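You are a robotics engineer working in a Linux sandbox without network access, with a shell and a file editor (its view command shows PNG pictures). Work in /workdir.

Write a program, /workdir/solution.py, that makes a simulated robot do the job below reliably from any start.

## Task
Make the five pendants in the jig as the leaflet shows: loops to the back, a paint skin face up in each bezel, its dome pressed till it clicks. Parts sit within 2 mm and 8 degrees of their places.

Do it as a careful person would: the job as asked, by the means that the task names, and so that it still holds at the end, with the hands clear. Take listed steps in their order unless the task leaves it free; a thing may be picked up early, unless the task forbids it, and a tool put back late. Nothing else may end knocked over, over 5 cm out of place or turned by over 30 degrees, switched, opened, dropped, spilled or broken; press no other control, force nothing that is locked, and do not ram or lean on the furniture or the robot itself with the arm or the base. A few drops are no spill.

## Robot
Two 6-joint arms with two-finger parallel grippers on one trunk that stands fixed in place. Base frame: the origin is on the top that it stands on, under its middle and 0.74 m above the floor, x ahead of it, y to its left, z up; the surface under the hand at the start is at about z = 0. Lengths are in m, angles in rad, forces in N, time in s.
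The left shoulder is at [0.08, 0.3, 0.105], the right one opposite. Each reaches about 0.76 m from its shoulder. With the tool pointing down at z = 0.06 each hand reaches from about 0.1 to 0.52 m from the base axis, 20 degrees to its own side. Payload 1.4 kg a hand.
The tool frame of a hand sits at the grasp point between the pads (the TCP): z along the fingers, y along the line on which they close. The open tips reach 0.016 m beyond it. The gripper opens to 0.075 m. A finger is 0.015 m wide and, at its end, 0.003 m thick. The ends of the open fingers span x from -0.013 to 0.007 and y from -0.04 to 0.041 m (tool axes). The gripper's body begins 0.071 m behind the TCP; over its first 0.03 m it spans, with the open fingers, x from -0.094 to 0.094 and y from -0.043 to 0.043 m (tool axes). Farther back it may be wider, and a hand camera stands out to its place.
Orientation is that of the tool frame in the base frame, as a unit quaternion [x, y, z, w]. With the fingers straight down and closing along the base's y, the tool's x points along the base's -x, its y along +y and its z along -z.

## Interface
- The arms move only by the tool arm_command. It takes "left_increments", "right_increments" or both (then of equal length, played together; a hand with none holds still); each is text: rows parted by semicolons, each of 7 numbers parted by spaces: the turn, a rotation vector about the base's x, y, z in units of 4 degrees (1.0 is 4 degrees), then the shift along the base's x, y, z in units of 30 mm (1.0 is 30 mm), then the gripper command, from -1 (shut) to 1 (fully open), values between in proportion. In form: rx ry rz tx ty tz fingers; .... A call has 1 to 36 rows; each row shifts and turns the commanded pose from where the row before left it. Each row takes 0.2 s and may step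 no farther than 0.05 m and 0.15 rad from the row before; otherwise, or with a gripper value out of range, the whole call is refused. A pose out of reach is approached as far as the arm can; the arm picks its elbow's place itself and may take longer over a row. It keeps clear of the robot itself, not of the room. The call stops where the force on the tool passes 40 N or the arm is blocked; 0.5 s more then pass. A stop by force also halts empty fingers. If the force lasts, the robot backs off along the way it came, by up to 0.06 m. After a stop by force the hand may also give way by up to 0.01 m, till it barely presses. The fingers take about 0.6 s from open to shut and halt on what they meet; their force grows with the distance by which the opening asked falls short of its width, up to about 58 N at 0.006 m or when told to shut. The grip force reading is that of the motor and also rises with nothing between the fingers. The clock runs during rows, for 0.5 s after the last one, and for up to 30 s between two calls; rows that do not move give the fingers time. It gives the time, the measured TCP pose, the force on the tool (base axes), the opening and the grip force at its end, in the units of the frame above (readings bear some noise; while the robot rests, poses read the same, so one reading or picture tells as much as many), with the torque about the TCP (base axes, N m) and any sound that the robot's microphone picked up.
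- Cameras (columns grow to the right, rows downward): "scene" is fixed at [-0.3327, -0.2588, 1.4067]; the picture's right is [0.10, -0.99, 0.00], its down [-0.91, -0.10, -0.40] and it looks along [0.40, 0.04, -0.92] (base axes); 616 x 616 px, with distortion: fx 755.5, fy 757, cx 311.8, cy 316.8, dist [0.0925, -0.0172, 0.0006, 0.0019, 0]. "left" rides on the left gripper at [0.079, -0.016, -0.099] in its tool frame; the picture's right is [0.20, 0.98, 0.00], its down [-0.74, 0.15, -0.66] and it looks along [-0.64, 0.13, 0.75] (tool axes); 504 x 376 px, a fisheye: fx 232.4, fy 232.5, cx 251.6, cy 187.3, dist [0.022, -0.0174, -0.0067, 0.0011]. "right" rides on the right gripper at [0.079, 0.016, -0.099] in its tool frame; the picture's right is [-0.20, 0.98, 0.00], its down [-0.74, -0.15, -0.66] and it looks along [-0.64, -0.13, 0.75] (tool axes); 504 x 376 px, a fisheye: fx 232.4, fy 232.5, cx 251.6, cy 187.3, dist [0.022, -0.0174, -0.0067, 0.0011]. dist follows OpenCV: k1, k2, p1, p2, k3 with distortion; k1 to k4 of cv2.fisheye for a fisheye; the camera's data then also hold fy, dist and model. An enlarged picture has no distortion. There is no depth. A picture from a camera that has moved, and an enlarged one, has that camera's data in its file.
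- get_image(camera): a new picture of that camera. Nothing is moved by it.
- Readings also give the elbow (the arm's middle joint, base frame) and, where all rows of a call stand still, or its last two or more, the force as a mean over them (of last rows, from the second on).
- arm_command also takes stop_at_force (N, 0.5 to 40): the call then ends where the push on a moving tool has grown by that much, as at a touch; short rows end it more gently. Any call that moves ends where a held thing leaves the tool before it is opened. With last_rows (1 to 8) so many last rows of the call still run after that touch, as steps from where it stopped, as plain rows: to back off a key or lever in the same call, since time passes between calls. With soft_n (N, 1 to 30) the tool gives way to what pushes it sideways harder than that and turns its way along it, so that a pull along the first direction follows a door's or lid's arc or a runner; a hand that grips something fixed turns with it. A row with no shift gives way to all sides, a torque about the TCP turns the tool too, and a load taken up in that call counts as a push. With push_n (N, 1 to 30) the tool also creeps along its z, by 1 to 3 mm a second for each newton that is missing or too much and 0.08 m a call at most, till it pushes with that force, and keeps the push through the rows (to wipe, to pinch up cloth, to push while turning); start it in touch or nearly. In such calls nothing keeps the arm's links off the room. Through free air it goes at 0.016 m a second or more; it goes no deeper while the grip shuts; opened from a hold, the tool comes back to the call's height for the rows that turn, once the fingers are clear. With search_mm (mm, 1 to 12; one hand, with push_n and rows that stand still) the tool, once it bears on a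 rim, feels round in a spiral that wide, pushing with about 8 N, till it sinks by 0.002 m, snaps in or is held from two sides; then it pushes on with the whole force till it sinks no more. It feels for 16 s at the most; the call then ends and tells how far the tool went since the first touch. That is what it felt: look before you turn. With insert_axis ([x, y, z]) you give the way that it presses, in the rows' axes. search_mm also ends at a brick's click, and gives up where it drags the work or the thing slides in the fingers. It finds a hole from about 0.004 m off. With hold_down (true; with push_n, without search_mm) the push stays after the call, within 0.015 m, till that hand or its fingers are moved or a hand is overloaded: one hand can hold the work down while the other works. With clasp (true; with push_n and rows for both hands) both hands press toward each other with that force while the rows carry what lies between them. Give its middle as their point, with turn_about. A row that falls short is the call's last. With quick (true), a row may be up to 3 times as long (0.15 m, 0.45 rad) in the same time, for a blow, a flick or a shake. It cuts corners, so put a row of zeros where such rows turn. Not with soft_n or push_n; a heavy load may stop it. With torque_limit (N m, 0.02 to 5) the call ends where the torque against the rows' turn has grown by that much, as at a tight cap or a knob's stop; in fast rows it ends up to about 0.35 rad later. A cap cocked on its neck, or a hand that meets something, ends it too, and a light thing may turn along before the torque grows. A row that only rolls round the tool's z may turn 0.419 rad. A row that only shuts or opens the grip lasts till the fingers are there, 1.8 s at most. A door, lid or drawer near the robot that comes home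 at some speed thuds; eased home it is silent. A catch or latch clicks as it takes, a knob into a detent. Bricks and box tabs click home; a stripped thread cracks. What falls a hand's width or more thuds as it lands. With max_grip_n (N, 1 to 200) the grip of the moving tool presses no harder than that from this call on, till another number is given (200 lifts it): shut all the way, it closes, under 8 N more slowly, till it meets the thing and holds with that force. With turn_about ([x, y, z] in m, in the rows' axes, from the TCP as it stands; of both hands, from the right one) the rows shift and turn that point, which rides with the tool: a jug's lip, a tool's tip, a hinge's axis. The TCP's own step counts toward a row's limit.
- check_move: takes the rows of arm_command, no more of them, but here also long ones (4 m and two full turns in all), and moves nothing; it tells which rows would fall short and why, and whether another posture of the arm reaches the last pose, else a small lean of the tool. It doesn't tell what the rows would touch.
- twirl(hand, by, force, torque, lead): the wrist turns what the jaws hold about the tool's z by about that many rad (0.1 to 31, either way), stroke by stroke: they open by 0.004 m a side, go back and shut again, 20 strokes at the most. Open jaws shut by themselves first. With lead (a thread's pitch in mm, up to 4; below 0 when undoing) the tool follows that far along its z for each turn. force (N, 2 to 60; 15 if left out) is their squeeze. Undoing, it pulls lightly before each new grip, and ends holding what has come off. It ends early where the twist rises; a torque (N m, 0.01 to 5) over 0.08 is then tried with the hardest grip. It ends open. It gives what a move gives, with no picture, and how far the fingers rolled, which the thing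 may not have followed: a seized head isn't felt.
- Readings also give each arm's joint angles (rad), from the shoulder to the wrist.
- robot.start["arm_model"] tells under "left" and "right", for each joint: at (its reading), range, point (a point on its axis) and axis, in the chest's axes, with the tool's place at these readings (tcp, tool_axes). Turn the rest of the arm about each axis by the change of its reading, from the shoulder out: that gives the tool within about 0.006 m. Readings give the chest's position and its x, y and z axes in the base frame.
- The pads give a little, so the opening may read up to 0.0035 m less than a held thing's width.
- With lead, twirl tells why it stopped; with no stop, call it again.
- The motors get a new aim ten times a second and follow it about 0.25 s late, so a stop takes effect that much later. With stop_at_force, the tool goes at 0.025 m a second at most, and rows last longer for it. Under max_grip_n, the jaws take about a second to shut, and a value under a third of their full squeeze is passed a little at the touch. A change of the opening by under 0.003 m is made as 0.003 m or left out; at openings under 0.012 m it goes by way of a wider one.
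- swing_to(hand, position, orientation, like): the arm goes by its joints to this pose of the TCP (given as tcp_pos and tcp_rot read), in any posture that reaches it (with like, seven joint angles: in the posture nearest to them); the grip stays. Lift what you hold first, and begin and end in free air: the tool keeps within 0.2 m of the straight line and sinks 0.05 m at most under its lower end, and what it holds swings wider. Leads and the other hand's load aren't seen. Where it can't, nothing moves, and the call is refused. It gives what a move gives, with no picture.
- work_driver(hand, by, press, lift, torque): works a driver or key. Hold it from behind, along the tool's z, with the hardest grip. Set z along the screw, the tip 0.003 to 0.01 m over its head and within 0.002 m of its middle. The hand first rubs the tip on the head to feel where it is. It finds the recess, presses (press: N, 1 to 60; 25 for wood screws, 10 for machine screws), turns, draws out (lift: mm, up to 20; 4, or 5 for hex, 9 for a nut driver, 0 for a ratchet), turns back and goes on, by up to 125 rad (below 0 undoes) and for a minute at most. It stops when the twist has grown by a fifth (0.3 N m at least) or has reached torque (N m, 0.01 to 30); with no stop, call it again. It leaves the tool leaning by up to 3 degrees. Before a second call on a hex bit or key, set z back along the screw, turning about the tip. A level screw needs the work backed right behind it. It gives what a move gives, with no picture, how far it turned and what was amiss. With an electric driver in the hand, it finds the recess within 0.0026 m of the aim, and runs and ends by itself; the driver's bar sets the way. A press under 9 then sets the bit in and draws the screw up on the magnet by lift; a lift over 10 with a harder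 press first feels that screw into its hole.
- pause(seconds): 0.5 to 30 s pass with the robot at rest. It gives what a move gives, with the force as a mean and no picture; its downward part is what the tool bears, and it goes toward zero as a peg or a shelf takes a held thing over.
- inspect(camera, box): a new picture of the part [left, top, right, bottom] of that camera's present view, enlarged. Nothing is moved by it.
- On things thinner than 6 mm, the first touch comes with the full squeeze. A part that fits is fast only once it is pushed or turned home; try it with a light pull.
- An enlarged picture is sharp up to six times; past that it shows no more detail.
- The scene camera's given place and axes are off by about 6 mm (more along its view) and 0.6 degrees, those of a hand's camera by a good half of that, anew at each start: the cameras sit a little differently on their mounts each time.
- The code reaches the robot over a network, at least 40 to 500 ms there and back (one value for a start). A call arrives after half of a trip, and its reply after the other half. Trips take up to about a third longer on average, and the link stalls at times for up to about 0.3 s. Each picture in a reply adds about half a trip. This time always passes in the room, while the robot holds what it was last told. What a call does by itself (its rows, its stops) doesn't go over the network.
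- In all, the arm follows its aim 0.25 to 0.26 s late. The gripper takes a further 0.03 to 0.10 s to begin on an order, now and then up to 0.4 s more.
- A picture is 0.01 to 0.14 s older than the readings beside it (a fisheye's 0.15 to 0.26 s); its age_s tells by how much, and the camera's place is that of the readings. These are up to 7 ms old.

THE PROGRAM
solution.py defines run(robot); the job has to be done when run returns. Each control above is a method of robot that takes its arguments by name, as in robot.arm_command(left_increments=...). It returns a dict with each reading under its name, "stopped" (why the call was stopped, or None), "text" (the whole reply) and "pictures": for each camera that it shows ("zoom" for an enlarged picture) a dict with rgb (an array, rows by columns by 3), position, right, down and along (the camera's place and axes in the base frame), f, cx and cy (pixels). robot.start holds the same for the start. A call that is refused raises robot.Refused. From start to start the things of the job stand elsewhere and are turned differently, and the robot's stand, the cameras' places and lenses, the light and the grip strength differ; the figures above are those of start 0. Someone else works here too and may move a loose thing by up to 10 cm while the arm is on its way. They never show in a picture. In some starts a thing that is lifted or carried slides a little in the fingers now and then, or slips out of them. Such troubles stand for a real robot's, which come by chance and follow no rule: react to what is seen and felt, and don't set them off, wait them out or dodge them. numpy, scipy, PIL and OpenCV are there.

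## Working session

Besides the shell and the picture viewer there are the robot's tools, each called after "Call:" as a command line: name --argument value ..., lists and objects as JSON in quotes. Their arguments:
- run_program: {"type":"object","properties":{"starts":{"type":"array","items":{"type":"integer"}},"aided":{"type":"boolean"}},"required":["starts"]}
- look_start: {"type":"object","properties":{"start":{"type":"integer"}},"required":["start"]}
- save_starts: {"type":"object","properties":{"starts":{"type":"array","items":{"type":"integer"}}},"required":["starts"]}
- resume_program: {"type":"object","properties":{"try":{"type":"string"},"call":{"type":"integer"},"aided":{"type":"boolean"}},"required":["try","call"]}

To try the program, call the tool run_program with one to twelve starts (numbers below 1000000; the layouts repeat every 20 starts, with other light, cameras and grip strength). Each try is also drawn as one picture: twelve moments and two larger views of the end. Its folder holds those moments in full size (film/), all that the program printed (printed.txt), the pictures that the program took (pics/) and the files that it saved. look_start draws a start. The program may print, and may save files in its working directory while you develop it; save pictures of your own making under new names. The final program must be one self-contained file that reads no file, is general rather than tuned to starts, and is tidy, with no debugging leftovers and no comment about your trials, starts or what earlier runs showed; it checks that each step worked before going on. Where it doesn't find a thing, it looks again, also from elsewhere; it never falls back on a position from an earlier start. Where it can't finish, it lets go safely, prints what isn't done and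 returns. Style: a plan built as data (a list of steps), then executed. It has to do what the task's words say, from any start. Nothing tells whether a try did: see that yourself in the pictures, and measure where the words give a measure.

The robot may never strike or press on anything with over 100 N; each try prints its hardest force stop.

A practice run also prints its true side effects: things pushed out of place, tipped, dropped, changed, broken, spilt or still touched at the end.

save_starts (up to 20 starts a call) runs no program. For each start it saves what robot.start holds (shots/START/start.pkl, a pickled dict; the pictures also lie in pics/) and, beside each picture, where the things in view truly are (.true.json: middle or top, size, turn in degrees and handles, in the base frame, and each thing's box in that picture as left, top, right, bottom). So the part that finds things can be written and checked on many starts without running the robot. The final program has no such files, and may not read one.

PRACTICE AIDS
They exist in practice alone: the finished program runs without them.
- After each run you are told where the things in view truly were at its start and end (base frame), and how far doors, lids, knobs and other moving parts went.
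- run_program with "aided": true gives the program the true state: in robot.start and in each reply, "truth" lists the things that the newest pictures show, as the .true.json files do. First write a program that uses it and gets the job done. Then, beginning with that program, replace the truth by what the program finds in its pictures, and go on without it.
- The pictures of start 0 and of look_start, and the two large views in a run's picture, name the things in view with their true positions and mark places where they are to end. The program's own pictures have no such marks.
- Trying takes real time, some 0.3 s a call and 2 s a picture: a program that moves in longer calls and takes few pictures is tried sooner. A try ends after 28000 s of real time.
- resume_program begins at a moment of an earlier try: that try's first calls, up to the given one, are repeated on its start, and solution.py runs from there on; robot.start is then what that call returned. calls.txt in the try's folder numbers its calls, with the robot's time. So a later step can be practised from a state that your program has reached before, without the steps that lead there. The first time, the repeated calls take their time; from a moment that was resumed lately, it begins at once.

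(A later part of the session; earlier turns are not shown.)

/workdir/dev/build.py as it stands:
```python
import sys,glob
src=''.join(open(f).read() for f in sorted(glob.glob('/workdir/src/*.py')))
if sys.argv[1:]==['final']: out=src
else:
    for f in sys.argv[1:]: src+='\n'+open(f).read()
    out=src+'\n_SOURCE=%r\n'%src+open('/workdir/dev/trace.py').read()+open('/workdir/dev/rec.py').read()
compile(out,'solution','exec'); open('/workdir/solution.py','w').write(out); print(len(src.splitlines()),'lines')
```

```bash
cd /workdir && cat src/e_bench.py
```

```text
# ------------------------------------------------------------------ what is where

COLOURS = {"gold": (1, 0.76, 0.24), "copper": (1, 0.52, 0.28), "silver": (1, 1, 1), "clear": (1, 1, 1),
           "orange": (1, 0.55, 0.28), "purple": (0.63, 0.48, 1), "pink": (1, 0.35, 0.65),
           "green": (0.5, 1, 0.48), "blue": (0.38, 0.54, 1)}
BACKING = (1, 0.84, 0.62)       # the colour of a skin's back
COLOURLESS = ("silver", "clear")
LEVELS = (0.0, BOARD_TOP, POST_TOP)     # the jig's top is about as high as the posts
SURE, FAIR, LIKELY, FAINT = 0.82, 0.64, 0.52, 0.42      # shares of a part's edges that agree with a picture


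def tilts(*sizes):
    """No tilt, then tilts of these many degrees toward six sides."""
    return [np.eye(4)] + [twist([size * DEG * np.cos(way), size * DEG * np.sin(way), 0, 0, 0, 0])
                          for size in sizes for way in np.arange(6) * np.pi / 3]


def ring(place, radius):
    angles = np.arange(12) * np.pi / 6
    return place[:3, 3] + radius * np.c_[np.cos(angles), np.sin(angles), 0 * angles]


def is_dark_plate(picture, place):
    inside, outside = (picture.sample(picture.rgb, picture.project(
        apply(place, Contour(BOARD_PLATE, [(growth, 0)], step=8).rings)))[0].mean(1) for growth in (-8, 14))
    return np.percentile(inside, 70) < 0.6 * np.median(outside)


def tints(colours):
    return colours / colours.max(-1, keepdims=True)


def vivid_share(tinted):
    """How many of these tints are those of bare paint or metal."""
    return np.mean(tinted.min(1) < 0.48)


def bears_out_side(picture, part, place):
    """Whether a fallen bezel lies the way up that it is taken to: only right side up does its hollow show."""
    if part.kind != "bezel" or not part.fell:
        return True
    _, pixels, normals, signs = seen_edges(picture, hollow_model(part.shape), place)
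    if len(pixels) < 8:
        return False
    strengths = edge_steps(picture, pixels, normals, signs, 0.5 * MM / picture.pixel_size(place[:3, 3]) + 1)[1]
    return (np.mean(strengths[:, 0] > 1.5 * picture.faint) > 0.6) != part.flipped


def turned_to_loop(picture, bezel, place):
    """A bezel's pose, turned if the picture shows its loop elsewhere."""
    model, sigma = loop_model(bezel.shape, bezel.flipped), spread(0.1, 2, 0.2, 0.1)
    (_, start), = match(picture, model, place, 0, np.arange(0, 2 * np.pi, bezel.shape.period or 3 * DEG), 0.5 * MM)
    here, there = (fit(picture, model, guess, sigma, 1 * MM) for guess in (place, start))
    if there.count > 15 and there.support > max(0.6, here.support + 0.2):
        return place @ pose(yaw=yaw_of(inv(place) @ there.pose))
    return place


@dataclass(eq=False)
class Fixture:
    """The jig or a board."""
    name: str
    model: Model
    plate: Shape
    z: float            # the height of its model's origin
    top: float          # the height of its plate
    detail: float       # the size of its finest features
    fair: float         # a fit with this much support will do
    sure: float         # one with this much needs no second thought
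    place: np.ndarray = None

    def distance(self, place):
        """How far a pose lies beyond the plate's edge."""
        beyond = np.abs((inv(self.place) @ place)[:2, 3]) - MM * np.add(self.plate.core, self.plate.radius)
        return np.linalg.norm(np.maximum(beyond, 0))

    def seek(self, picture, pivot):
        """The likeliest fit in the picture of a hand that may be higher than it reads, and tilted about a pivot."""
        def merit(found):
            return found.support - (0 if found.support > self.sure else tilt_of(found.pose) / (100 * DEG))

        camera, best = picture.camera, Fit(self.place, 0.0, 0)
        for height, tilt in product((0, 12 * MM, -12 * MM), tilts(3, 6)):
            error = pose(*pivot) @ raised(tilt, height) @ pose(*-pivot)
            picture.camera = error @ camera
            (_, start), = match(picture, self.model, self.place, 0.055, np.arange(-10, 11, 2) * DEG, self.detail)
            found = fit(picture, self.model, self.place, spread(3, 6, 30, 8), 3.6 * self.detail, start)
            found = found._replace(pose=inv(error) @ found.pose)
            if merit(found) > merit(best) + 0.02 and found.count > 40:
                best = found
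            if best.support > self.sure:
                break
        picture.camera = camera
        return best


@dataclass(eq=False)
class Part:
    """A bezel, skin or dome.  Its pose is kept against what it is on: a fixture, an arm or its bezel."""
    kind: str
    colour: str
    pendant: Pendant
    on: object = None
    local: np.ndarray = None
    missing: bool = True
    evidence: float = 1.0           # how clear its sighting was; 1 once it has been measured
    flipped: bool = False           # whether it is taken to lie upside down
    fell: bool = False              # whether it may have turned over unseen
    left_at: np.ndarray = None      # where it was when it last left a hand
    done: set = field(default_factory=set)      # the actions that have been carried out on it

    @property
    def shape(self):
        return self.pendant.shape

    @property
    def name(self):
        return f"{self.colour} {self.shape.name} {self.kind}"

    @property
    def model(self):
        return part_model(self.kind, self.shape, self.flipped)

    @property
    def tint(self):
        return BACKING if self.flipped and self.kind == "skin" else COLOURS[self.colour]

    @property
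    def growth(self):
        return WALL if self.kind == "bezel" else 0.0

    @property
    def period(self):
        return 2 * np.pi if self.kind == "bezel" else self.shape.period

    @property
    def place(self):
        return self.on.place @ self.local

    def set(self, place, on=None):
        self.on = on or self.on
        self.local = inv(self.on.place) @ place

    def sides(self):
        """The ways up that it is to be sought, the likelier first; a dome looks alike either way."""
        return [self, replace(self, flipped=not self.flipped)] if self.fell and self.kind != "dome" else [self]

    def width(self, turn):
        return self.shape.width(turn) + 2 * self.growth * MM

    def solid(self, beyond=0.0):
        return apply(self.place, hull(self.shape, self.growth + beyond, 0, HEIGHTS[self.kind]))

    def turns(self, step, most=np.pi):
        """The turns, this far apart, at which it may look different."""
        count = int(min(most, self.period / 2) / step)
        return step * np.arange(-count, count + 1)

    def spread(self, tilt, yaw, xy, z):
        return spread(tilt, yaw if self.period else 0, xy, z)


class Bench:
    """The arms, the fixtures and the parts, and the ways of looking at them."""

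    def __init__(self, robot):
        self.robot = robot
        self.arms = [Arm(robot, side) for side in ("left", "right")]
        self.scene = Picture(robot.start["pictures"]["scene"]).camera
        self.jig = Fixture("jig", JIG_AND_PLATE, JIG_PLATE, JIG_TOP, JIG_TOP, 1.5 * MM, 0.6, 0.78)
        self.boards = [Fixture("board", BOARD, BOARD_PLATE, 0.0, BOARD_TOP, 3 * MM, 0.84, 0.97) for _ in range(2)]
        self.fixtures = [self.jig, *self.boards]
        self.parts = ([Part("bezel", pendant.metal, pendant) for pendant in LEAFLET]
                      + [Part("skin", pendant.paint, pendant) for pendant in LEAFLET]
                      + [Part("dome", "clear", pendant) for pendant in LEAFLET])
        self.misleading = []        # (name, pose) of sightings that a closer look did not bear out

    def bezel(self, part):
        return self.parts[LEAFLET.index(part.pendant)]

    def known(self, but=None):
        """The parts whose places are known, but for one and what lies in it."""
        unknown = [but] + [part for part in self.parts if part.missing]
        return [part for part in self.parts if part not in unknown and part.on not in unknown]

    def contents(self, part):
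        return [other for other in self.parts if other.on is part]

    def held(self):
        return next((part for part in self.parts if part.on in self.arms), None)

    def release(self, part, place):
        """Notes that a part has left the hand at this pose."""
        part.set(place, self.nearest_fixture(place))
        part.left_at = place

    def lose(self, part):
        """Notes that a part is not where it was, so that it is sought again."""
        part.missing, part.fell = True, part.left_at is not None and not self.contents(part)
        part.done.clear()

    def doubt(self, part):
        """Gives up a sighting of a part, so that it is sought elsewhere."""
        self.misleading.append((part.name, part.place))
        self.lose(part)

    def seat(self, part):
        """Where a part is to rest in the jig."""
        if part.kind == "bezel":
            return self.jig.place @ pose(*np.multiply(part.pendant.nest, MM))
        return self.bezel(part).place @ pose(z=FLOOR + (HEIGHTS["skin"] if part.kind == "dome" else 0))

    def posts(self):
        return [(board, pose(x, y, POST_TOP)) for board in self.boards for x, y in POSTS]

    def bare_posts(self, but=None):
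        """The posts near which no part is known to be."""
        return [(board, post) for board, post in self.posts()
                if all(apart(other.place, board.place @ post) > 50 * MM for other in self.known(but))]

    def floor(self, place):
        """The height of the plate or the table under a pose."""
        return max([fixture.top for fixture in self.fixtures if fixture.distance(place) == 0], default=0.0)

    def level(self, place):
        """The height at which a part would lie at this pose."""
        on_post = any(apart(board.place @ post, place) < 10 * MM for board, post in self.posts())
        return POST_TOP if on_post else self.floor(place)

    def nearest_fixture(self, place):
        return min(self.fixtures, key=lambda fixture: fixture.distance(place))

    def clear_of_leaflet(self, place):
        """Whether a pose keeps in front of the leaflet, which stands behind the jig."""
        return (inv(self.jig.place) @ place)[1, 3] < 0.1

    def obstacles(self, but):
        """Points on the edges of the plates and on the tops of the fences, the posts and the other parts."""
        return np.vstack([apply(self.jig.place, FENCE_POINTS)]
                         + [apply(levelled(fixture.place, fixture.top), hull(fixture.plate, 0, 0, 0))
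                            for fixture in self.fixtures]
                         + [apply(board.place @ post, hull(POST, 0, 0, 0)) for board, post in self.posts()]
                         + [part.solid(-inset) for part in self.known(but) for inset in (0, 7)])

    # Searching

    def scene_view(self, place, radius):
        return enlarge(self.robot, "scene", self.scene, ring(levelled(place, 0), radius))

    def notice_fixture(self, picture, fixture, guess, radius):
        """Looks in one picture for a fixture within this distance of a guess."""
        guess = levelled(guess, fixture.z)
        cell, most = (2 * MM, 40) if fixture is self.jig else (4 * MM, 88)
        whole = len(fixture.model.edges(np.array([0, 0, 1.0]))[0])
        for _, start in match(picture, fixture.model, guess, radius, np.arange(-most, most + 1, 4) * DEG, cell, 4):
            if any(other is not fixture and other.place is not None and apart(other.place, start) < 0.13
                   for other in self.fixtures):
                continue
            found = fit(picture, fixture.model, start, spread(2, 4, 10, 5), 8 * MM)
            if (found.support > 0.6 and found.support * found.count > 0.5 * whole
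                    and (fixture is self.jig or is_dark_plate(picture, found.pose))):
                fixture.place = levelled(found.pose, fixture.z)
                return

    def sightings(self, picture, around, radius, levels):
        """What one picture shows near a pose: the part that fits best at each spot, its pose and its merit."""
        candidates, sought = [], [side for part in self.parts for side in part.sides()]
        for model, level in product(dict.fromkeys(part.model for part in sought), levels):
            alike = [part for part in sought if part.model is model]
            guess = pose(*around[:2, 3], level, -np.pi / 2)
            for score, start in match(picture, model, guess, radius, alike[0].turns(6 * DEG), 1.0 * MM, 6):
                part = next((part for part in alike if score > 0.2 and self.stands_out(picture, part, start)), None)
                if part:
                    found = fit(picture, model, start, part.spread(3, 5, 3, 4), 2 * MM)
                    candidates.append((score * found.support, found, part))
        best = []
        for merit, found, part in sorted(candidates, key=lambda candidate: -candidate[0]):
            if (found.support > LIKELY and bears_out_side(picture, part, found.pose)
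                    and all(apart(found.pose, place) > 25 * MM for _, place, _ in best)):
                best.append((part, found.pose, merit))
        return best

    def notice_parts(self, picture, around, radius, levels, on_posts=False):
        """Looks in one picture for the parts that are missing; a clearer or nearer sighting overrules another."""
        eye = picture.camera[:3, 3]
        for seen, place, merit in self.sightings(picture, around, radius, levels):
            ray = place[:3, 3] - eye
            place = pose(*(eye + ray * (self.level(place) - eye[2]) / ray[2]), yaw_of(place))
            evidence = merit * min(1, 0.5 / np.linalg.norm(ray))
            rivals = [other for other in self.known() if apart(other.place, place) < 20 * MM]
            if ((self.level(place) == POST_TOP or not on_posts) and all(other.evidence < evidence for other in rivals)
                    and self.notice(seen, place, evidence)):
                for other in rivals:
                    other.missing = True

    def notice_stray(self, arm, part, around):
        """Looks closely, patch by patch, for a part that may have fallen aslant onto other things."""
        side, best = part, Fit(None, FAIR, 0)
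        for x, y in sorted(product((-56 * MM, 0, 56 * MM), repeat=2), key=np.linalg.norm):
            patch = pose(x, y) @ around
            patch = levelled(patch, np.mean([self.floor(pose(*point)) for point in ring(patch, 20 * MM)]) + 4 * MM)
            picture = arm.view(ring(patch, 62 * MM))
            self.mask_others(picture, part)
            tried, found = self.measure_sides(picture, part, patch, (3, 10, 5, 5), 31 * MM, turn=np.pi)
            if (found.support > best.support and found.pose[2, 3] > self.floor(found.pose) - 8 * MM
                    and self.credible(tried, found.pose)):
                side, best = tried, found
            if best.support > SURE:
                break
        if best.count:
            self.notice(side, best.pose, best.support)

    def find_standing(self, picture, part, around):
        """The pose at which one picture shows a part standing on its edge, or None."""
        self.mask_others(picture, part)
        model, best = standing_model(part.kind, part.shape), Fit(None, SURE, 0)
        for x, y in product(np.arange(-68, 69, 34) * MM, repeat=2):
            guess = pose(x, y) @ around
            (_, start), = match(picture, model, levelled(guess, self.floor(guess)), 18 * MM,
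                                np.arange(0, 360, 9) * DEG, 1.0 * MM)
            found = fit(picture, model, start, spread(5, 6, 3, 2), 3 * MM)
            if found.support > best.support and found.count > 80 and self.clear_of_leaflet(found.pose):
                best = found
        return best.pose

    def credible(self, seen, place):
        """Whether a sighting is within reach, is not of a known part and has not misled twice."""
        return (sum(apart(at, place) < 15 * MM for name, at in self.misleading if name == seen.name) < 2
                and all(apart(other.place, place) > 30 * MM for other in self.known() if other.name == seen.name)
                and any(arm.radius(place) < arm.LONGEST for arm in self.arms))

    def notice(self, seen, place, evidence):
        """Takes a credible sighting for a missing part of that look; tells whether there is one."""
        part = min((part for part in self.parts if part.missing and part.name == seen.name),
                   key=lambda part: part.pendant is not seen.pendant, default=None)
        if part is None or not self.credible(seen, place):
            return False
        part.set(place, self.nearest_fixture(place))
        part.missing, part.flipped, part.evidence = False, seen.flipped, evidence
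        return True

    def face(self, part, place):
        """Points spread over what shows of a part's top."""
        height = HEIGHTS["skin"] if part.kind == "skin" else 5 * MM
        return apply(place, np.vstack([hull(part.shape, -inset, height, height) for inset in (3, 6, 9)]))

    def has_colour(self, picture, part, place):
        """Whether a part's top shows its colour; a sheen may grey half of a skin."""
        def agree(colours):
            own, *others = np.linalg.norm(tints(np.median(colours, 0)) - [part.tint, *COLOURS.values()], axis=1)
            return own < min(0.35, min(others) + 0.1)

        colours = picture.colours(self.face(part, place))
        if colours is None:
            return False
        deepest = colours[np.argsort(tints(colours).min(1))[:int(0.4 * len(colours))]]
        return agree(colours) or part.kind == "skin" and agree(deepest)

    def may_be(self, picture, part, place):
        """Whether the colours at a pose allow for a part; what lies under a dome shows, but pale."""
        if part.kind != "dome":
            return self.has_colour(picture, part, place)
        colours = picture.colours(self.face(part, place))
        return colours is not None and vivid_share(tints(colours)) < 0.25

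    def stands_out(self, picture, part, place):
        """Whether a part would look like this; on a dark board, brightness tells silver from glass."""
        around = picture.colours(apply(place, hull(part.shape, 9, 0, 0)))
        if around is None or not self.has_colour(picture, part, place):
            return False
        contrast = np.median(picture.colours(self.face(part, place)).mean(1)) / np.median(around.mean(1))
        if np.median(around) > 0.45 or part.colour not in COLOURLESS:
            return True
        return 1.1 < contrast < 3 if part.colour == "clear" else contrast > 1.6

    # Measuring

    def mask(self, picture, parts):
        for part in parts:
            picture.hide(part.solid(0.3), margin=2)

    def mask_others(self, picture, part):
        """Hides what would pass for a stray part: other parts, but of those it may lie on only the edges."""
        others = self.known(part)
        self.mask(picture, [other for other in others if other.kind == "dome" or self.jig.distance(other.place) > 0])
        bezels = [(other.model, other.place) for other in others if other.kind == "bezel"]
        for model, place in [(JIG, self.jig.place), *bezels]:
            radius = int(0.9 * MM / picture.pixel_size(place[:3, 3])) + 1
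            for pixel in seen_edges(picture, model, place)[1]:
                cv2.circle(picture.hidden, pixel.round().astype(int).tolist(), radius, 1, -1)

    def settle_on(self, arm, fixture, picture, found):
        """Takes over a fit of a fixture: for the arm's corrections, the fixture and the picture."""
        change = arm.learn(found.pose, fixture.place)
        fixture.place = levelled(change @ found.pose, fixture.z)
        picture.camera = change @ picture.camera

    def register(self, arm, fixture):
        """Measures the hand against a fixture that may be some way off; tells whether it was seen."""
        picture = arm.view(apply(fixture.place, hull(fixture.plate, 30, 0, 0)))
        self.mask(picture, [part for part in self.known() if part.on is arm])
        found = fixture.seek(picture, arm.hand[:3, 3])
        if found.support < fixture.fair:
            return False
        if abs(arm.slant[2] - yaw_of(inv(fixture.place) @ found.pose)) > arm.MOST_SLANT:     # it has been turned
            fixture.place = levelled(found.pose, fixture.z)
        self.settle_on(arm, fixture, picture, found)
        return True

    def view_nest(self, arm, part):
        """A picture of a part's nest; the hand is measured against the fences in it."""
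        picture = arm.view(ring(self.seat(self.bezel(part)), 52 * MM))
        bare = picture.hidden.copy()
        self.mask(picture, self.known())
        found = fit(picture, JIG, self.jig.place, spread(1, 2, 5, 3), 3 * MM)
        if found.support < 0.75:
            (_, start), = match(picture, JIG, self.jig.place, 10 * MM, np.arange(-2, 3) * DEG, 1.0 * MM)
            found = max(found, fit(picture, JIG, self.jig.place, spread(1, 2, 5, 3), 3 * MM, start),
                        key=lambda tried: tried.support)
        if found.support < 0.55 or found.count < 25:
            raise Trouble(f"the {arm.side} hand cannot make out the nest")
        self.settle_on(arm, self.jig, picture, found)
        picture.hidden = bare
        return picture

    def measure(self, picture, part, guess, sigma, radius, levels=(), turn=20 * DEG):
        """The best fit of a part within this distance and turn of a guess.

        sigma says how far off it is expected to be.  Where the picture does not bear that out,
        the part is also tried aslant and at these other levels.  In a wide search its colour has to agree.
        """
        model = part.model
        by_colour = radius > 10 * MM and not part.done and not self.contents(part)
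        guesses = 3 if by_colour and part.fell else 1

        def upright():
            yield fit(picture, model, guess, part.spread(*sigma), min(radius, 2 * MM))
            for _, start in match(picture, model, guess, radius, part.turns(3 * DEG, turn), 0.6 * MM, guesses):
                yield fit(picture, model, start, part.spread(*sigma), 1.5 * MM)
            if part.on in self.arms:
                yield fit(picture, model, raised(guess, -2.5 * MM), part.spread(*sigma), 2 * MM)

        def aslant():
            turns = part.turns(6 * DEG, turn + 12 * DEG)
            for tilt, base in product(tilts(11, 23), [guess] + [levelled(guess, z) for z in levels]):
                for _, start in match(picture, model, base @ tilt, radius + 3 * MM, turns, 0.9 * MM, guesses):
                    yield fit(picture, model, start, part.spread(8, 8, 5, 5), 3 * MM)

        def best_of(fits):
            best = Fit(guess, 0.0, 0)
            for found in fits:
                if (found.support > best.support + 0.03 and found.support * found.count > 40
                        and bears_out_side(picture, part, found.pose)
                        and (not by_colour or self.may_be(picture, part, found.pose))):
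                    best = found
                if best.support > SURE:
                    break
            return best

        best = best_of(upright())
        if best.support < (SURE if part.fell else FAIR):
            other = best_of(aslant())
            best = other if other.support > max(best.support + 0.12, FAIR) else best
        if best.support > LIKELY and part.kind == "bezel":
            best = best._replace(pose=turned_to_loop(picture, part, best.pose))
        return best

    def measure_sides(self, picture, part, *bounds, **options):
        """Measures a part each way up that it may lie; gives the way that fits best, and that fit."""
        fits = []
        for side in part.sides():
            if not fits or fits[0][1].support <= SURE:
                fits.append((side, self.measure(picture, side, *bounds, **options)))
        return max(fits, key=lambda tried: tried[1].support)

    def locate(self, picture, part, *bounds, **options):
        """Measures a part near its last pose; tells whether it is there."""
        side, found = self.measure_sides(picture, part, part.place, *bounds, **options)
        if found.support > LIKELY:
            part.set(found.pose)
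            part.flipped, part.evidence = side.flipped, 1.0
        return found.support > LIKELY

    def band(self, picture, bezel, rings, side=0):
        """The tints on rings in a bezel, all round or on its near (1) or far (-1) side; None if hidden."""
        toward = side * apply(inv(bezel.place), picture.camera[:3, 3])[:2] if side else None
        points = Contour(bezel.shape, rings, toward=toward, cone=0.5).rings.reshape(-1, 3)
        colours = picture.colours(apply(bezel.place, points))
        if colours is None:
            raise Trouble(f"the {bezel.name} is hidden")
        return tints(colours)

    def is_glazed(self, picture, dome):
        """Whether a bezel's opening looks pale under its dome: all of it, unless the dome may lie upside down."""
        rings = [(-inset, RIM / MM) for inset in ((7, 11) if dome.fell else (1, 2, 4, 7, 11))]
        return vivid_share(self.band(picture, self.bezel(dome), rings)) < 0.06

    def lies_flat(self, picture, skin):
        """Whether a skin's paint covers its bezel's floor up to the far wall, and none of the rim."""
        bezel = self.bezel(skin)
        paint = np.median(self.band(picture, bezel, [(-inset, RIM / MM) for inset in (5, 8, 11)]), 0)
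        metal = np.array(COLOURS[bezel.colour])
        floor, rim = (np.mean((band - (paint + metal) / 2) @ (paint - metal) > 0)
                      for band in (self.band(picture, bezel, [(-1.6, (FLOOR + HEIGHTS["skin"]) / MM)], -1),
                                   self.band(picture, bezel, [(1.6, RIM / MM)])))
        return np.linalg.norm(paint - COLOURS[skin.colour]) < 0.4 and floor > 0.8 and rim < 0.08
```

```bash
cd /workdir && sed -n 1,345p src/f_work.py
```

```text
# ------------------------------------------------------------------ getting about

HOVER = 25 * MM
ROOM = 10 * MM      # between the hand and the robot itself, as a rule
NEAR = 75 * MM      # a fixture that lies so near the hand's work is measured afresh
LEANS = (0, -6, 8, -12, 16, -18, 24)


def leaning(degrees):
    """A lean of the hand about the line on which it closes; above zero its body goes away from the camera."""
    return twist([-degrees * DEG, 0, 0, 0, 0, 0])


def within(hand, goal, across, height):
    """Whether the hand is at a goal; the limits also hold for the rim of a part between its fingers."""
    miss = untwist(inv(goal) @ hand)
    shift = (hand - goal)[:3, 3]
    return (np.linalg.norm(shift[:2]) < across and abs(miss[2]) * 20 * MM < across
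            and abs(shift[2]) < height and np.linalg.norm(miss[:2]) * 20 * MM < height)


class Scout(Bench):
    """Moves the arms, one at a time, and finds things."""

    def __init__(self, robot):
        super().__init__(robot)
        self.away = set(self.arms)      # the arms that are not parked
        self.reach = {}
        self.failed_searches = Counter()

    def park(self, arm):
        if arm in self.away:
            arm.open_to(FULL_OPENING)
            arm.travel(arm.station(0, 0.22, 0.12))
            self.away.remove(arm)

    def make_room(self, arm):
        for other in self.arms:
            if other is not arm:
                self.park(other)

    def use(self, arm):
        """Gets an arm ready for work: the other one is parked, and its camera knows the fingertips."""
        self.make_room(arm)
        self.away.add(arm)
        for bearing, radius, z in ((0, 0.22, 0.12), (0, 0.3, 0.09), (40, 0.3, 0.09), (20, 0.2, 0.07),
                                   (55, 0.2, 0.07), (-20, 0.28, 0.12), (60, 0.3, 0.14)):
            if not arm.knows_tips:
                arm.open_to(FULL_OPENING)
                arm.travel(arm.station(arm.inward * bearing * DEG, radius, z))
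                arm.find_tips()
        if not arm.knows_tips:
            raise Trouble(f"the {arm.side} camera cannot make out its fingertips")

    def reaches(self, arm, hand, room=ROOM):
        """Whether an arm can work at a pose, with this much room to spare."""
        key = arm, room, (hand.round(4) + 0).tobytes()
        if key not in self.reach:
            self.reach[key] = arm.spans(hand) and self.has_room(arm, hand, room)
        return self.reach[key]

    def has_room(self, arm, hand, room):
        """Near its foot, the mast or the other arm, the robot is asked whether the hand is clear of it."""
        across = arm.inward * hand[1, 3] > 0.05
        if min(arm.radius(hand), np.linalg.norm(hand[:2, 3])) > 0.2 and not across:
            return True
        self.make_room(arm)
        tighter = pose(*(room * unit(arm.foot - hand[:2, 3]) * (-1 if across else 1)), -3 * MM) @ hand
        return arm.clear([raised(hand, HOVER + arm.RISE)]
                         + [tighter @ pose(yaw=side * room / 0.12) for side in (1, -1)])

    def stance(self, place, turns):
        """An arm that can work at a pose with one of these turns, and the hand's pose against it."""
        self.reach.clear()
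        arms = sorted(self.arms, key=lambda arm: arm not in self.away)
        for lean, arm, turn in product(LEANS[:4], arms, turns):
            hand = pose(yaw=turn * DEG) @ leaning(lean)
            if self.reaches(arm, place @ hand):
                self.use(arm)
                return arm, hand
        raise Trouble("no arm reaches the spot")

    def get_bearings(self, arm, fixture):
        """Measures the hand against a fixture; if it is not to be seen, both are reckoned afresh for the next try."""
        if not self.register(arm, fixture):
            arm.unlearn()
            self.find_again(fixture)
            raise Trouble(f"the {arm.side} hand cannot make out the {fixture.name}")

    def find_again(self, fixture):
        """Looks with the scene camera for a fixture that may have been moved."""
        if not self.held():
            self.make_room(None)
        self.notice_fixture(self.scene_view(fixture.place, 0.28), fixture, fixture.place, 0.12)

    def steer(self, arm, goal, look, across, height, easing=0.15):
        """Lowers the hand onto goal() and looks, again and again, till it is truly there or keeps being held up."""
        held_up = 0
        for attempt in range(9):
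            arm.lower(goal())
            held_up += sum((arm.hand - goal())[2, 3] > height * MM for height in (1.5, 5))
            look()
            slack = 1 + easing * max(attempt - 2, 0)
            if within(arm.hand, goal(), slack * across, slack * height):
                return
            if held_up > 3:
                break
        arm.failed.append(goal())
        arm.lag = np.zeros(6)
        raise Trouble(f"the {arm.side} hand does not settle where it should")

    def lookouts(self):
        """Moves the hands from one high view to the next; gives each arm as it arrives."""
        for bearing, radius in ((0, 0.22), (50, 0.22), (-50, 0.24), (25, 0.3), (-80, 0.26), (60, 0.33)):
            for arm in self.arms[::-1]:
                goal = arm.station(arm.inward * bearing * DEG, radius, 0.12)
                work_there = any(fixture.place is not None and apart(fixture.place, goal) < 0.3
                                 for fixture in self.fixtures)
                if bearing >= 0 or work_there:
                    self.make_room(arm)
                    self.away.add(arm)
                    arm.travel(goal)
                    yield arm

    def survey(self):
        """Finds the jig, the boards and the parts; the hands look where the scene camera cannot."""
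        def unseen():
            return [fixture for fixture in self.fixtures if fixture.place is None]

        def notice(picture, x, y):
            for fixture in unseen():
                self.notice_fixture(picture, fixture, pose(x, y, 0, -np.pi / 2), 0.2)

        self.make_room(None)
        lookouts = self.lookouts()
        while unseen():
            for y in (-0.42, -0.14, 0.14, 0.42):
                if unseen():
                    notice(self.scene_view(pose(0.23, y), 0.33), 0.23, y)
            if unseen():
                arm = next(lookouts, None)
                if arm is None:
                    raise Trouble(f"the {unseen()[0].name} is nowhere to be seen")
                notice(arm.view(ring(levelled(arm.hand, 0), 0.3)), *arm.hand[:2, 3])
        for board in self.boards:
            self.notice_parts(self.scene_view(board.place, 0.17), board.place, 0.13, [POST_TOP], on_posts=True)
        for spot in 2 * self.half_boards():
            if len(self.known()) < len(self.parts):
                self.look_over(spot)

    def half_boards(self):
        """The middles of the boards' halves, those with the most bare posts first."""
        bare = Counter((board, np.sign(post[0, 3])) for board, post in self.bare_posts())
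        halves = sorted(product(self.boards, (-1, 1)), key=lambda half: -bare[half])
        return [board.place @ pose(70 * MM * side) for board, side in halves]

    def hover_over(self, spot):
        """Brings the nearer hand to a high view of a spot; gives its arm."""
        arm = min(self.arms, key=lambda arm: arm.radius(spot) + 0.05 * (arm not in self.away))
        self.use(arm)
        arm.open_to(FULL_OPENING)
        bearing, radius = np.clip(arm.bearing(spot), -1.4, 1.4), np.clip(arm.radius(spot) + 0.03, 0.2, 0.35)
        arm.travel(arm.station(bearing, radius, 0.1))
        fixture = self.nearest_fixture(spot)
        if fixture.distance(spot) < NEAR and not self.register(arm, fixture):
            self.notice_fixture(arm.view(ring(levelled(spot, 0), 0.3)), fixture, fixture.place, 0.12)
            self.register(arm, fixture)
        return arm

    def look_over(self, spot, stray=None):
        """Looks round a spot for the missing parts, and harder for one that has strayed."""
        arm = self.hover_over(spot)
        picture = arm.view(ring(levelled(spot, 0), 0.13))
        self.notice_parts(picture, spot, 0.1, [POST_TOP, BOARD_TOP / 2], on_posts=stray is None)
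        if stray and stray.missing and stray.left_at is not None:
            self.notice_stray(arm, stray, spot)

    def topple(self, spot, stray):
        """Pushes a fallen part that stands on its edge near a spot over to its freer side, and looks there."""
        place = self.find_standing(self.hover_over(spot).view(ring(levelled(spot, 0), 0.13)), stray, spot)
        if place is None:
            return
        obstacles, height = self.obstacles(stray)[:, :2], self.floor(place) + 0.75 * stray.width(0)
        start, end = sorted((pose(*apply(place, [side * 25 * MM, 0, 0])[:2], height, -np.pi / 2) for side in (-1, 1)),
                            key=lambda at: np.linalg.norm(obstacles - at[:2, 3], axis=1).min())
        arm, hand = self.stance(start, (0, 30, -30, 60, -60))
        arm.grip()
        arm.lower(raised(start @ hand, 12 * MM))
        arm.lower(start @ hand)
        arm.glide(end @ hand)
        arm.rise(HOVER)
        self.look_over(end, stray)

    def look_from_scene(self, spot):
        self.find_again(self.nearest_fixture(spot))
        self.notice_parts(self.scene_view(spot, 0.16), spot, 0.11, [BOARD_TOP])

    def search(self, part):
        """Looks for a missing part, where it is likely and then all over; it yields at each sighting."""
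        likely = self.half_boards()
        if part.left_at is not None:
            likely = [pose(y=y * MM) @ part.left_at for y in (0, 50, -50)]
        elif part.on is not None:
            likely.sort(key=lambda spot: apart(spot, part.place))
        ys = [fixture.place[1, 3] for fixture in self.fixtures]
        all_over = [pose(x, y) for x in (0.13, 0.3) for y in np.arange(min(ys) - 0.15, max(ys) + 0.24, 0.16)]
        all_over.sort(key=lambda spot: apart(spot, likely[0]) if likely else 0)
        by_hand, on_edge = (partial(look, stray=part) for look in (self.look_over, self.topple))
        if self.failed_searches[part] < 2:
            for look, spots in ((by_hand, likely), (on_edge, likely * part.fell), (self.look_from_scene, all_over),
                                (by_hand, all_over), (on_edge, all_over * part.fell)):
                for spot in spots:
                    look(spot)
                    if not part.missing:
                        yield
        self.failed_searches[part] += 1
        self.misleading.clear()
        raise Trouble(f"the {part.name} is nowhere to be seen")


# ------------------------------------------------------------------ handling the parts

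# For each kind, in metres.  tips, highest: how far above its underside the fingertips take it, as a rule
# and at the most.  higher: how much more if it is upside down.  barrier: how far above its seat the fence
# or rim round it ends.  drop: how far above its seat it is let go at the least.  across: how well it has
# to be centred for that.
Handling = namedtuple("Handling", "tips highest higher barrier drop across")
HANDLING = {"bezel": Handling(4.5 * MM, 7.0 * MM, 1.5 * MM, FENCE_HEIGHT, 1.7 * MM, 0.7 * MM),
            "skin": Handling(0.6 * MM, 1.7 * MM, 0.0, RIM - FLOOR, 1.5 * MM, 0.9 * MM),
            "dome": Handling(4.0 * MM, 5.5 * MM, 3.0 * MM, RIM - FLOOR - HEIGHTS["skin"], 4.5 * MM, 0.9 * MM)}

# turn and lean: of the hand against the part.  spare: between an open finger and the part.
# hand: its pose in the part's frame.  cost: how awkward the grip is.
Grip = namedtuple("Grip", "turn lean spare hand cost")
STEEP = 30      # the lean at which a part is taken to be turned over
SPARES = (7 * MM, 3.5 * MM)
SAG = 1.5 * MM      # how far the hand sinks while its fingers shut
NEAT, AWKWARD, BLOCKED = 1.7, 4.2, 8.0      # costs; only a neat grip will do for seating a part

# How a part is carried.  spin is its turn against where it is to rest: on a post of a board or,
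# where post is None, in its seat.  A part that is upside down goes to one of the jig's LEDGES instead.
Carry = namedtuple("Carry", "arm grip spin fixture post")
LEDGES = [pose(x * MM, 67 * MM, 6 * MM) for x in (-82, 82)]       # just above its back edge, beside the nests


def tip_corners(hand, opening):
    return apply(hand, [(x * opening / 2, y * TIP_HALF_WIDTH, 0) for x in (-1, 1) for y in (-1, 1)])


class Worker(Scout):
    """Carries out the steps."""

    def __init__(self, robot):
        super().__init__(robot)
        self.carry = None

    # Choosing how to carry

    def grip_on(self, part, place, obstacles, turn, lean, spare):
        """A grip on a part, raised as far as it may be to keep the fingers off what stands round it."""
        handling, width = HANDLING[part.kind], part.width(turn)
        hand = pose(z=handling.tips + handling.higher * part.flipped, yaw=turn) @ leaning(lean)
        x, y, z = apply(inv(place @ hand), obstacles).T
        above = np.maximum(z, 0)
        in_the_way = ((np.abs(x) > width / 2 - 2 * MM) & (np.abs(x) < width / 2 + spare + 5 * MM + 0.2 * above)
                      & (y > -7.5 * MM) & (y < 7.5 * MM + 0.87 * above))
        lift = max([0, *(z[in_the_way] + SAG + 0.5 * MM)]
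                   + [self.floor(pose(*corner)) - corner[2] - 1.0 * MM
                      for corner in tip_corners(place @ hand, width + 2 * spare)])
        excess = max(handling.tips + lift - handling.highest, 0)
        skew = 0 if part.shape is ROUND else round(abs(wrap(turn, np.pi / 2)), 3)
        cost = (abs(lean) * (lean != STEEP) / (8 if part.kind == "skin" else 10) + 2 * (spare < SPARES[0])
                + (2 + skew / 2 if skew else 0) + lift / (5 * MM) + (BLOCKED + 2 * excess / MM if excess else 0))
        return Grip(turn, lean, spare, raised(hand, lift - excess), cost)

    def grips(self, part, place, leans=LEANS):
        turns = np.arange(0, 360, 15) * DEG
        if part.kind == "bezel":        # the fingers keep off the loop
            turns = turns[np.abs(np.cos(turns)) > 0.7]
        obstacles = self.obstacles(part)
        obstacles = obstacles[np.linalg.norm(obstacles - place[:3, 3], axis=1) < 60 * MM]
        return [self.grip_on(part, place, obstacles, *style) for style in product(turns, leans, SPARES)]

    def way(self, part, start, end, grips, most=NEAT, room=ROOM):
        """The best arm, grip of at most this cost and spin that take a part between two poses, or None."""
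        arms = [arm for arm in self.arms if max(arm.radius(start), arm.radius(end)) < arm.LONGEST]
        ends = {spin: end @ pose(yaw=spin) for spin in np.arange(0, 2 * np.pi - DEG, part.period or 15 * DEG)}
        options = []
        for arm, grip in product(arms, [grip for grip in grips if grip.cost <= most]):
            cost = (grip.cost + arm.strain(start @ grip.hand) + 0.3 * (arm not in self.away)
                    + 0.3 * abs(np.sin(grip.turn)) * (part.kind == "bezel"))
            options += [(cost + arm.strain(ends[spin] @ grip.hand), arm, grip, spin) for spin in ends]
        for _, arm, grip, spin in sorted(options, key=lambda option: option[0]):
            if all(self.reaches(arm, place @ grip.hand, room) for place in (start, ends[spin])):
                return arm, grip, spin
        return None

    def onward(self, part, start):
        """How to carry a part from a pose to its seat or, if it is upside down, to a ledge; or None."""
        if not part.flipped:
            way = self.way(part, start, self.seat(part), self.grips(part, start))
            return way and Carry(*way, self.jig, None)
        # The gripper's body hangs low on the side that it leans to; it has to miss the parts and the leaflet.
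        # The part has to hang down by its longer way, and a loop has to swing up between the fingers.
        grips = [grip for grip in self.grips(part, start, [STEEP]) if grip.cost <= NEAT
                 and self.level(start) == POST_TOP and (part.kind != "bezel" or np.cos(grip.turn) > 0.85)
                 and part.width(grip.turn) < part.width(grip.turn + np.pi / 2) + 1 * MM
                 and self.clear_of_leaflet(start @ grip.hand @ pose(0, 0.094, 0.1))]
        options = [(arm, grip, ledge, [start @ grip.hand, self.jig.place @ ledge @ leaning(-STEEP)])
                   for arm, grip, ledge in product(self.arms, grips, LEDGES)]
        for arm, grip, ledge, hands in sorted(options, key=lambda option: sum(map(option[0].strain, option[3]))):
            if all(self.reaches(arm, hand) for hand in hands):
                return Carry(arm, grip, 0.0, self.jig, ledge)
        return None

    def choose(self, part):
        """How to carry a part: straight onward if that can be done, else to an empty post, or None."""
        self.reach.clear()
        if carry := self.onward(part, part.place):
            return carry
        grips = self.grips(part, part.place)
        empty = sorted(self.bare_posts(), key=lambda spot: apart(spot[0].place @ spot[1], self.seat(part)))
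        demands = ((0, ROOM), (NEAT, ROOM), (AWKWARD, ROOM), (BLOCKED, ROOM / 3), (np.inf, ROOM / 3))
        for demand, turn, (board, post) in product(demands, (0, 75, -75) if part.period else (0,), empty):
            post = post @ pose(yaw=turn * DEG - np.pi / 2 - yaw_of(board.place))
            way = self.way(part, part.place, board.place @ post, grips, *demand)
            if way and self.onward(part, board.place @ post):
                return Carry(*way, board, post)
        return None

    # Picking

    def sight(self, arm, part, sigma, radius, levels=()):
        """Measures a part that lies under the hand; where it does not show, that pose is not tried again."""
        if part.on is self.bezel(part):
            self.look_at_nest(arm, part)
            return True
        picture = arm.view(part.solid(radius / MM + 3))
        if part.kind == "dome" and part.on is self.jig:
            self.mask_others(picture, part)
        seen = self.locate(picture, part, sigma, radius, levels)
        if not seen:
            arm.failed.append(arm.hand)
```

```bash
cd /workdir && sed -n 346,700p src/f_work.py; python3 dev/build.py
```

```text
        elif part.place[2, 3] < 0:      # nothing lies below the table, so the hand is higher than it reads
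            arm.lift -= part.place[2, 3]
            part.set(raised(part.place, -part.place[2, 3]))
        return seen

    def approach(self, part, attempt):
        """Brings the open hand over a part and measures it afresh; tells whether it is there."""
        arm, grip = self.carry[:2]
        self.use(arm)
        arm.open_to(part.width(grip.turn) + 2 * SPARES[0])
        goal = part.place @ grip.hand
        arm.lower(raised(goal, max(HOVER, arm.SAFE_HEIGHT - goal[2, 3])))
        fixture = self.nearest_fixture(part.place)
        if fixture.distance(part.place) == 0 and attempt % 2 == 0:
            self.get_bearings(arm, fixture)
        elif fixture.distance(part.place) < NEAR:
            self.register(arm, fixture)
        if not self.sight(arm, part, (1, 10, 10, 1.5), 24 * MM, LEVELS):
            self.doubt(part)
        return not part.missing

    def suits(self, part, most):
        """Fits the chosen grip to the part as it was last measured; tells whether it still serves."""
        arm, chosen = self.carry[:2]
        grip = self.grip_on(part, part.place, self.obstacles(part), *chosen[:3])
        self.carry = self.carry._replace(grip=grip)
        goal = part.place @ grip.hand
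        return (grip.cost <= most and abs(yaw_of(inv(arm.hand) @ goal)) < 20 * DEG
                and self.reaches(arm, goal, ROOM / 5))

    def pick(self, part, attempt):
        def look():
            if not self.sight(arm, part, (0.4, 3, 3, 1.5), 5 * MM):
                raise Trouble(f"the {part.name} is not where it was")

        arm, grip = self.carry[:2]
        arm.open_to(part.width(grip.turn) + 2 * grip.spare)
        above = max(other.solid()[:, 2].max() for other in [part, *self.contents(part)]) + 4 * MM
        above -= (part.place @ grip.hand)[2, 3]
        self.steer(arm, lambda: raised(part.place @ grip.hand, above), look, grip.spare / 2, 3 * MM)
        self.steer(arm, lambda: part.place @ grip.hand, look, 1.2 * MM, 0.9 * MM, 0.15 * (1 + attempt))
        arm.grip()
        if arm.opening > part.width(grip.turn) + 2 * MM:
            self.let_go(arm)
            self.doubt(part)
            raise Trouble(f"the fingers meet something wider than the {part.name}")
        part.set(part.place, arm)
        part.local[0, 3] = 0
        part.done.clear()
        arm.rise(HOVER + 5 * MM)
        self.check_grip(arm, part)
        turn = 20 * DEG if grip.cost <= NEAT else 50 * DEG
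        if not self.locate(arm.view(part.solid(8)), part, (1.5, 3, 0.8, 1.5), 4 * MM, turn=turn):
            raise Trouble(f"the {part.name} cannot be made out in the hand")

    def freer_spot(self, part):
        """A near pose with more room for the fingers to which a part can slide on its underside, or None."""
        obstacles = apply(inv(part.place), self.obstacles(part))
        obstacles = obstacles[obstacles[:, 2] > 2 * MM, :2] / MM
        best, least = None, BLOCKED
        for way in np.arange(12) * np.pi / 6:
            for length in range(6, 43, 6):
                shift = length * np.array([np.cos(way), np.sin(way)])
                end = part.place @ pose(*shift * MM)
                gaps = np.linalg.norm(np.maximum(np.abs(obstacles - shift) - part.shape.core, 0), axis=1)
                if gaps.min() < part.shape.radius + part.growth - 3 or (end - part.place)[2, 3] < -2 * MM:
                    break
                cost = min(grip.cost for grip in self.grips(part, end, [0])) + length / 10
                if cost < least:
                    best, least = end, cost
        return best

    def slide(self, part, end):
        """Slides a part toward a pose, with the shut fingertips pressed lightly on its top."""
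        def over(height):
            top = FLOOR if part.kind == "bezel" and not part.flipped else HEIGHTS[part.kind]
            return pose(*apply(part.place, [0, 0, top]) + [0, 0, height * MM], -np.pi / 2)

        shift = (end - part.place)[:3, 3]
        arm, hand = self.stance(over(0), (0, 30, -30, 60, -60))
        arm.grip()
        arm.lower(over(30) @ hand)
        self.register(arm, self.nearest_fixture(part.place))
        self.sight(arm, part, (1, 5, 5, 1.5), 10 * MM)
        self.steer(arm, lambda: over(12) @ hand, lambda: self.sight(arm, part, (1, 3, 3, 1.5), 5 * MM), 2 * MM, 2 * MM)
        arm.glide(over(-3) @ hand)
        arm.drag(shift[:2])
        arm.rise(HOVER + 10 * MM)
        self.release(part, pose(*shift) @ part.place)

    def fetch(self, part, attempt):
        """Finds a part and picks it up in a grip that suits where it goes next, or else slides it clear."""
        search, costs = self.search(part), [NEAT, AWKWARD, BLOCKED, np.inf]
        while costs:
            if part.missing:
                next(search)
            self.carry, flipped = self.choose(part), part.flipped
            if self.carry is None:
                if self.level(part.place) == POST_TOP:
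                    break
                self.doubt(part)
            elif (self.carry.grip.cost > BLOCKED and costs[0] >= BLOCKED and self.level(part.place) != POST_TOP
                  and attempt % 3 < 2 and (end := self.freer_spot(part)) is not None):
                return self.slide(part, end)
            elif self.approach(part, attempt) and self.suits(part, costs.pop(0)) and part.flipped == flipped:
                part.fell = part.fell and part.kind == "dome"       # only its click tells how a dome lies
                return self.pick(part, attempt)
        raise Trouble(f"no grip suits the {part.name}")

    def check_grip(self, arm, part):
        if not arm.holds():
            raise Trouble(f"the {part.name} has slipped out of the hand")

    def follow(self, picture, part):
        """Measures a held part again if it has slid in the fingers; a dome is too faint for that."""
        if part.kind == "dome":
            return
        unmoved = fit(picture, part.model, part.place, spread(0.1, 0.1, 0.1, 0.05), 0.4 * MM).support > FAIR
        if not unmoved and not self.locate(picture, part, (2, 3, 1, 2), 6 * MM):
            raise Trouble(f"the {part.name} cannot be made out in the hand")

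    # Placing

    def look_at_nest(self, arm, part):
        """Measures the hand against the nest and against the bezel in it; gives the picture."""
        picture = self.view_nest(arm, part)
        bezel, bare = self.bezel(part), picture.hidden.copy()
        if part is not bezel:
            self.mask(picture, [other for other in self.known(bezel) if other.kind != "dome"])
            found = fit(picture, bezel.model, levelled(bezel.place, JIG_TOP), spread(0.2, 1, 0.5, 0.1), 2 * MM)
            if found.support < FAINT:
                raise Trouble(f"the {bezel.name} cannot be made out in its nest")
            bezel.set(found.pose)
            picture.hidden = bare
        return picture

    def put(self, part):
        """Carries the held part to its seat or post and lets go of it there."""
        arm, _, spin, fixture, post = self.carry
        handling = HANDLING[part.kind]
        barrier, least = (handling.barrier, handling.drop) if post is None else (0, 1.7 * MM)

        def rest():
            return (self.seat(part) if post is None else fixture.place @ post) @ pose(yaw=spin)

        def goal(height=None):
            if height is None:
                height = max(least, barrier + 1.3 * MM - tip_corners(inv(part.local), arm.opening)[:, 2].min())
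            return raised(rest(), height) @ inv(part.local)

        def look(widely=False):
            self.check_grip(arm, part)
            if widely or post is not None:
                self.follow(arm.view(part.solid(8)), part)
                self.get_bearings(arm, fixture)
            else:
                self.follow(self.look_at_nest(arm, part), part)
            if tilt_of(goal()) > 35 * DEG or arm.margin(goal()) < 0.03:
                raise Trouble(f"the {part.name} sits too far askew in the hand")

        arm.lower(goal(barrier + 20 * MM))
        look(widely=True)
        self.steer(arm, lambda: goal(barrier + 6 * MM), look, 1.5 * MM, 2.5 * MM)
        self.steer(arm, goal, look, handling.across if post is None else 1.5 * MM, 1.4 * MM)
        self.release(part, rest())
        self.let_go(arm)

    def let_go(self, arm):
        arm.grip(arm.opening + 12 * MM)
        arm.rise(HOVER)

    def set_aside(self, part, lean=0, height=None):
        """Lays the held part down on a free spot of the table, or lets go of it at this height over one."""
        arm = part.on
        spots = [arm.station(bearing * DEG, radius, 0) for bearing in range(-85, 86, 5)
                 for radius in (0.2, 0.23, 0.26, 0.29, 0.32, 0.35)]
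        free = [spot for spot in spots
                if spot[0, 3] < self.jig.place[0, 3] + 0.03 and np.linalg.norm(spot[:2, 3]) > 0.2
                and all(apart(other.place, spot) > 70 * MM for other in self.known(part))]
        free.sort(key=lambda spot: 0.01 * apart(spot, self.jig.place)
                  - min(self.nearest_fixture(spot).distance(spot), 55 * MM))
        height = height or 1 * MM - min(apply(part.local, hull(part.shape, part.growth, 0, 0))[:, 2].min(), 0)
        goals = (raised(spot, height) @ leaning(lean) for spot in free)
        goal = next((goal for goal in goals if self.reaches(arm, goal)), None)
        if goal is None:
            raise Trouble(f"there is no room to lay down the {part.name}")
        arm.travel(raised(goal, arm.CARRY_HEIGHT))
        arm.lower(raised(goal, 9 * MM))
        arm.lower(goal)
        self.release(part, levelled(part.place, 0))
        self.let_go(arm)

    def turn_over(self, part):
        """Drags the lightly held part over the jig's back edge, where it pivots in the fingers, and lays it down."""
        arm, grip, _, jig, ledge = self.carry
        hang = part.width(grip.turn + np.pi / 2) / 2

        def behind(distance, above=0):
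            return jig.place @ ledge @ pose(0, distance * MM, above * MM + max(hang - 20 * MM, 0)) @ leaning(-STEEP)

        def look():
            self.check_grip(arm, part)
            self.get_bearings(arm, jig)

        arm.lower(behind(30, 20))
        look()
        self.steer(arm, lambda: behind(30), look, 3 * MM, 1.5 * MM)
        arm.play([arm.aim] * 2, max_grip_n=2.5)
        for waypoint in ((16, 0), (11, 0), (6, 0), (2, 1), (-2, 1), (-6, 2), (-10, 3), (-12, 3)):
            arm.glide(behind(*waypoint))
        arm.rise(2 * HOVER)
        self.check_grip(arm, part)
        self.set_aside(part, -STEEP, hang + 2 * MM)
        self.lose(part)
        part.flipped = False

    # Checking and mending

    def visit(self, part):
        """Brings an open hand over a part's nest; gives its arm."""
        place = levelled(self.seat(self.bezel(part))) @ pose(z=RIM)
        arm, hand = self.stance(place, (0, 30, -30))
        arm.open_to(55 * MM)
        arm.lower(raised(place @ hand, HOVER))
        self.get_bearings(arm, self.jig)
        return arm

    def is_seated(self, arm, part, slack=1.0):
        """Looks whether a part lies in its seat, and notes where it is."""
        picture = self.look_at_nest(arm, part)
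        bezel, seat = self.bezel(part), self.seat(part)
        if (part.kind == "skin" and self.lies_flat(picture, part)
                or part.kind == "dome" and self.is_glazed(picture, part)):
            part.set(seat, bezel)
            part.missing = False
            return True
        part.set(levelled(part.place, seat[2, 3]), self.jig)
        if part.kind == "dome":
            self.mask_others(picture, part)
        sigma = (0.5, 3, 2, 0.3) if part is bezel else (3, 3, 2, 2)
        part.missing = not self.locate(picture, part, sigma, 20 * MM, [JIG_TOP + RIM])
        miss = inv(seat) @ part.place
        if (part is not bezel or part.missing or part.flipped or np.linalg.norm(miss[:2, 3]) > slack * 1.2 * MM
                or abs(yaw_of(miss)) > slack * 4 * DEG or tilt_of(miss) > 4 * DEG or miss[2, 3] > 1.8 * MM):
            return False
        part.set(levelled(part.place, JIG_TOP))
        return True

    def tuck(self, part, turns):
        """Closes the fingers on a part just above its bezel's rim, so that an edge resting there slips in."""
        def rim():
            return levelled(self.bezel(part).place, JIG_TOP + RIM + SAG + 2.5 * MM)

        arm, hand = self.stance(rim(), turns)
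        width = part.width(yaw_of(hand))
        arm.open_to(width + 22 * MM)
        arm.lower(raised(rim() @ hand, HOVER))
        self.register(arm, self.jig)
        for height, across, up in ((14 * MM, 3 * MM, 3 * MM), (0, 0.7 * MM, 0.6 * MM)):
            self.steer(arm, lambda: raised(rim() @ hand, height), lambda: self.look_at_nest(arm, part), across, up)
        arm.grip(width + 0.5 * MM)
        self.let_go(arm)
        return arm

    def settles(self, arm, part, slack):
        """Whether a part that was let go at its nest is seated, if need be after tucking it in."""
        if self.is_seated(arm, part, slack):
            return True
        for turns in ((0,), (90, -90)):
            astray = part.kind != "dome" if part.missing else apart(part.place, self.seat(part)) > 8 * MM
            if part.kind == "bezel" or part.flipped or astray:
                break
            if self.is_seated(self.tuck(part, turns), part, slack):
                return True
        return False

    def back_off(self):
        """Takes the hands straight up out of the work; tells whether a part has slipped out."""
        for arm in self.away:
            arm.play([raised(arm.aim, max(arm.CARRY_HEIGHT - arm.hand[2, 3], 0))] * 3)
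        part = self.held()
        if part is None or part.on.holds():
            return False
        self.release(part, part.place)
        self.lose(part)
        return True

    def clear_away(self):
        """Puts down what is still held and parks the hands."""
        try:
            if self.held():
                self.set_aside(self.held())
            self.make_room(None)
        except Trouble as trouble:
            print(f"The hands are not parked: {trouble}.")

    # The steps

    def seat_part(self, part, attempt):
        """Brings a part into its seat, by way of a post if need be."""
        slack = min(1 + 0.15 * attempt, 1.6)
        for _ in range(6):
            if part is not self.held():
                lies_near = part.on is not None and apart(part.place, self.seat(part)) < 30 * MM
                if lies_near and not part.flipped and self.settles(self.visit(part), part, slack):
                    return
                self.fetch(part, attempt)
            if part is not self.held():
                continue
            if part.flipped and self.carry.fixture is self.jig:
                self.turn_over(part)
                continue
            self.put(part)
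            if self.carry.post is None and self.settles(self.carry.arm, part, slack):
                return
            if self.carry.post is None:
                break
        raise Trouble(f"the {part.name} did not come to rest in its seat")

    def press(self, dome, attempt):
        """Presses a dome with the shut fingertips till it clicks."""
        def top():
            return levelled(self.seat(dome)) @ pose(z=HEIGHTS["dome"] + 7 * MM)

        if attempt > 1:
            self.tuck(dome, (0,) if attempt % 2 else (90, -90))
        arm, hand = self.stance(top(), (0, 30, -30))
        arm.grip()
        arm.lower(raised(top() @ hand, 12 * MM))
        if attempt:
            self.register(arm, self.jig)
        self.look_at_nest(arm, dome)
        self.steer(arm, lambda: top() @ hand, lambda: self.look_at_nest(arm, dome), 1.2 * MM, 2.5 * MM)
        heard = arm.push_down(36 if attempt else 28)
        arm.rise(HOVER)
        if not re.search("snap|click", heard):
            dome.done.clear()
            dome.flipped = dome.fell
            raise Trouble(f"the {dome.name} did not click")

    def check(self, bezel, attempt):
        """Looks whether a finished pendant still sits well in its nest."""
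        if not self.is_seated(self.visit(bezel), bezel, min(1.2 + 0.15 * attempt, 1.7)):
            bezel.done.clear()
            raise Trouble(f"the {bezel.name} has shifted in its nest")
2075 lines
```

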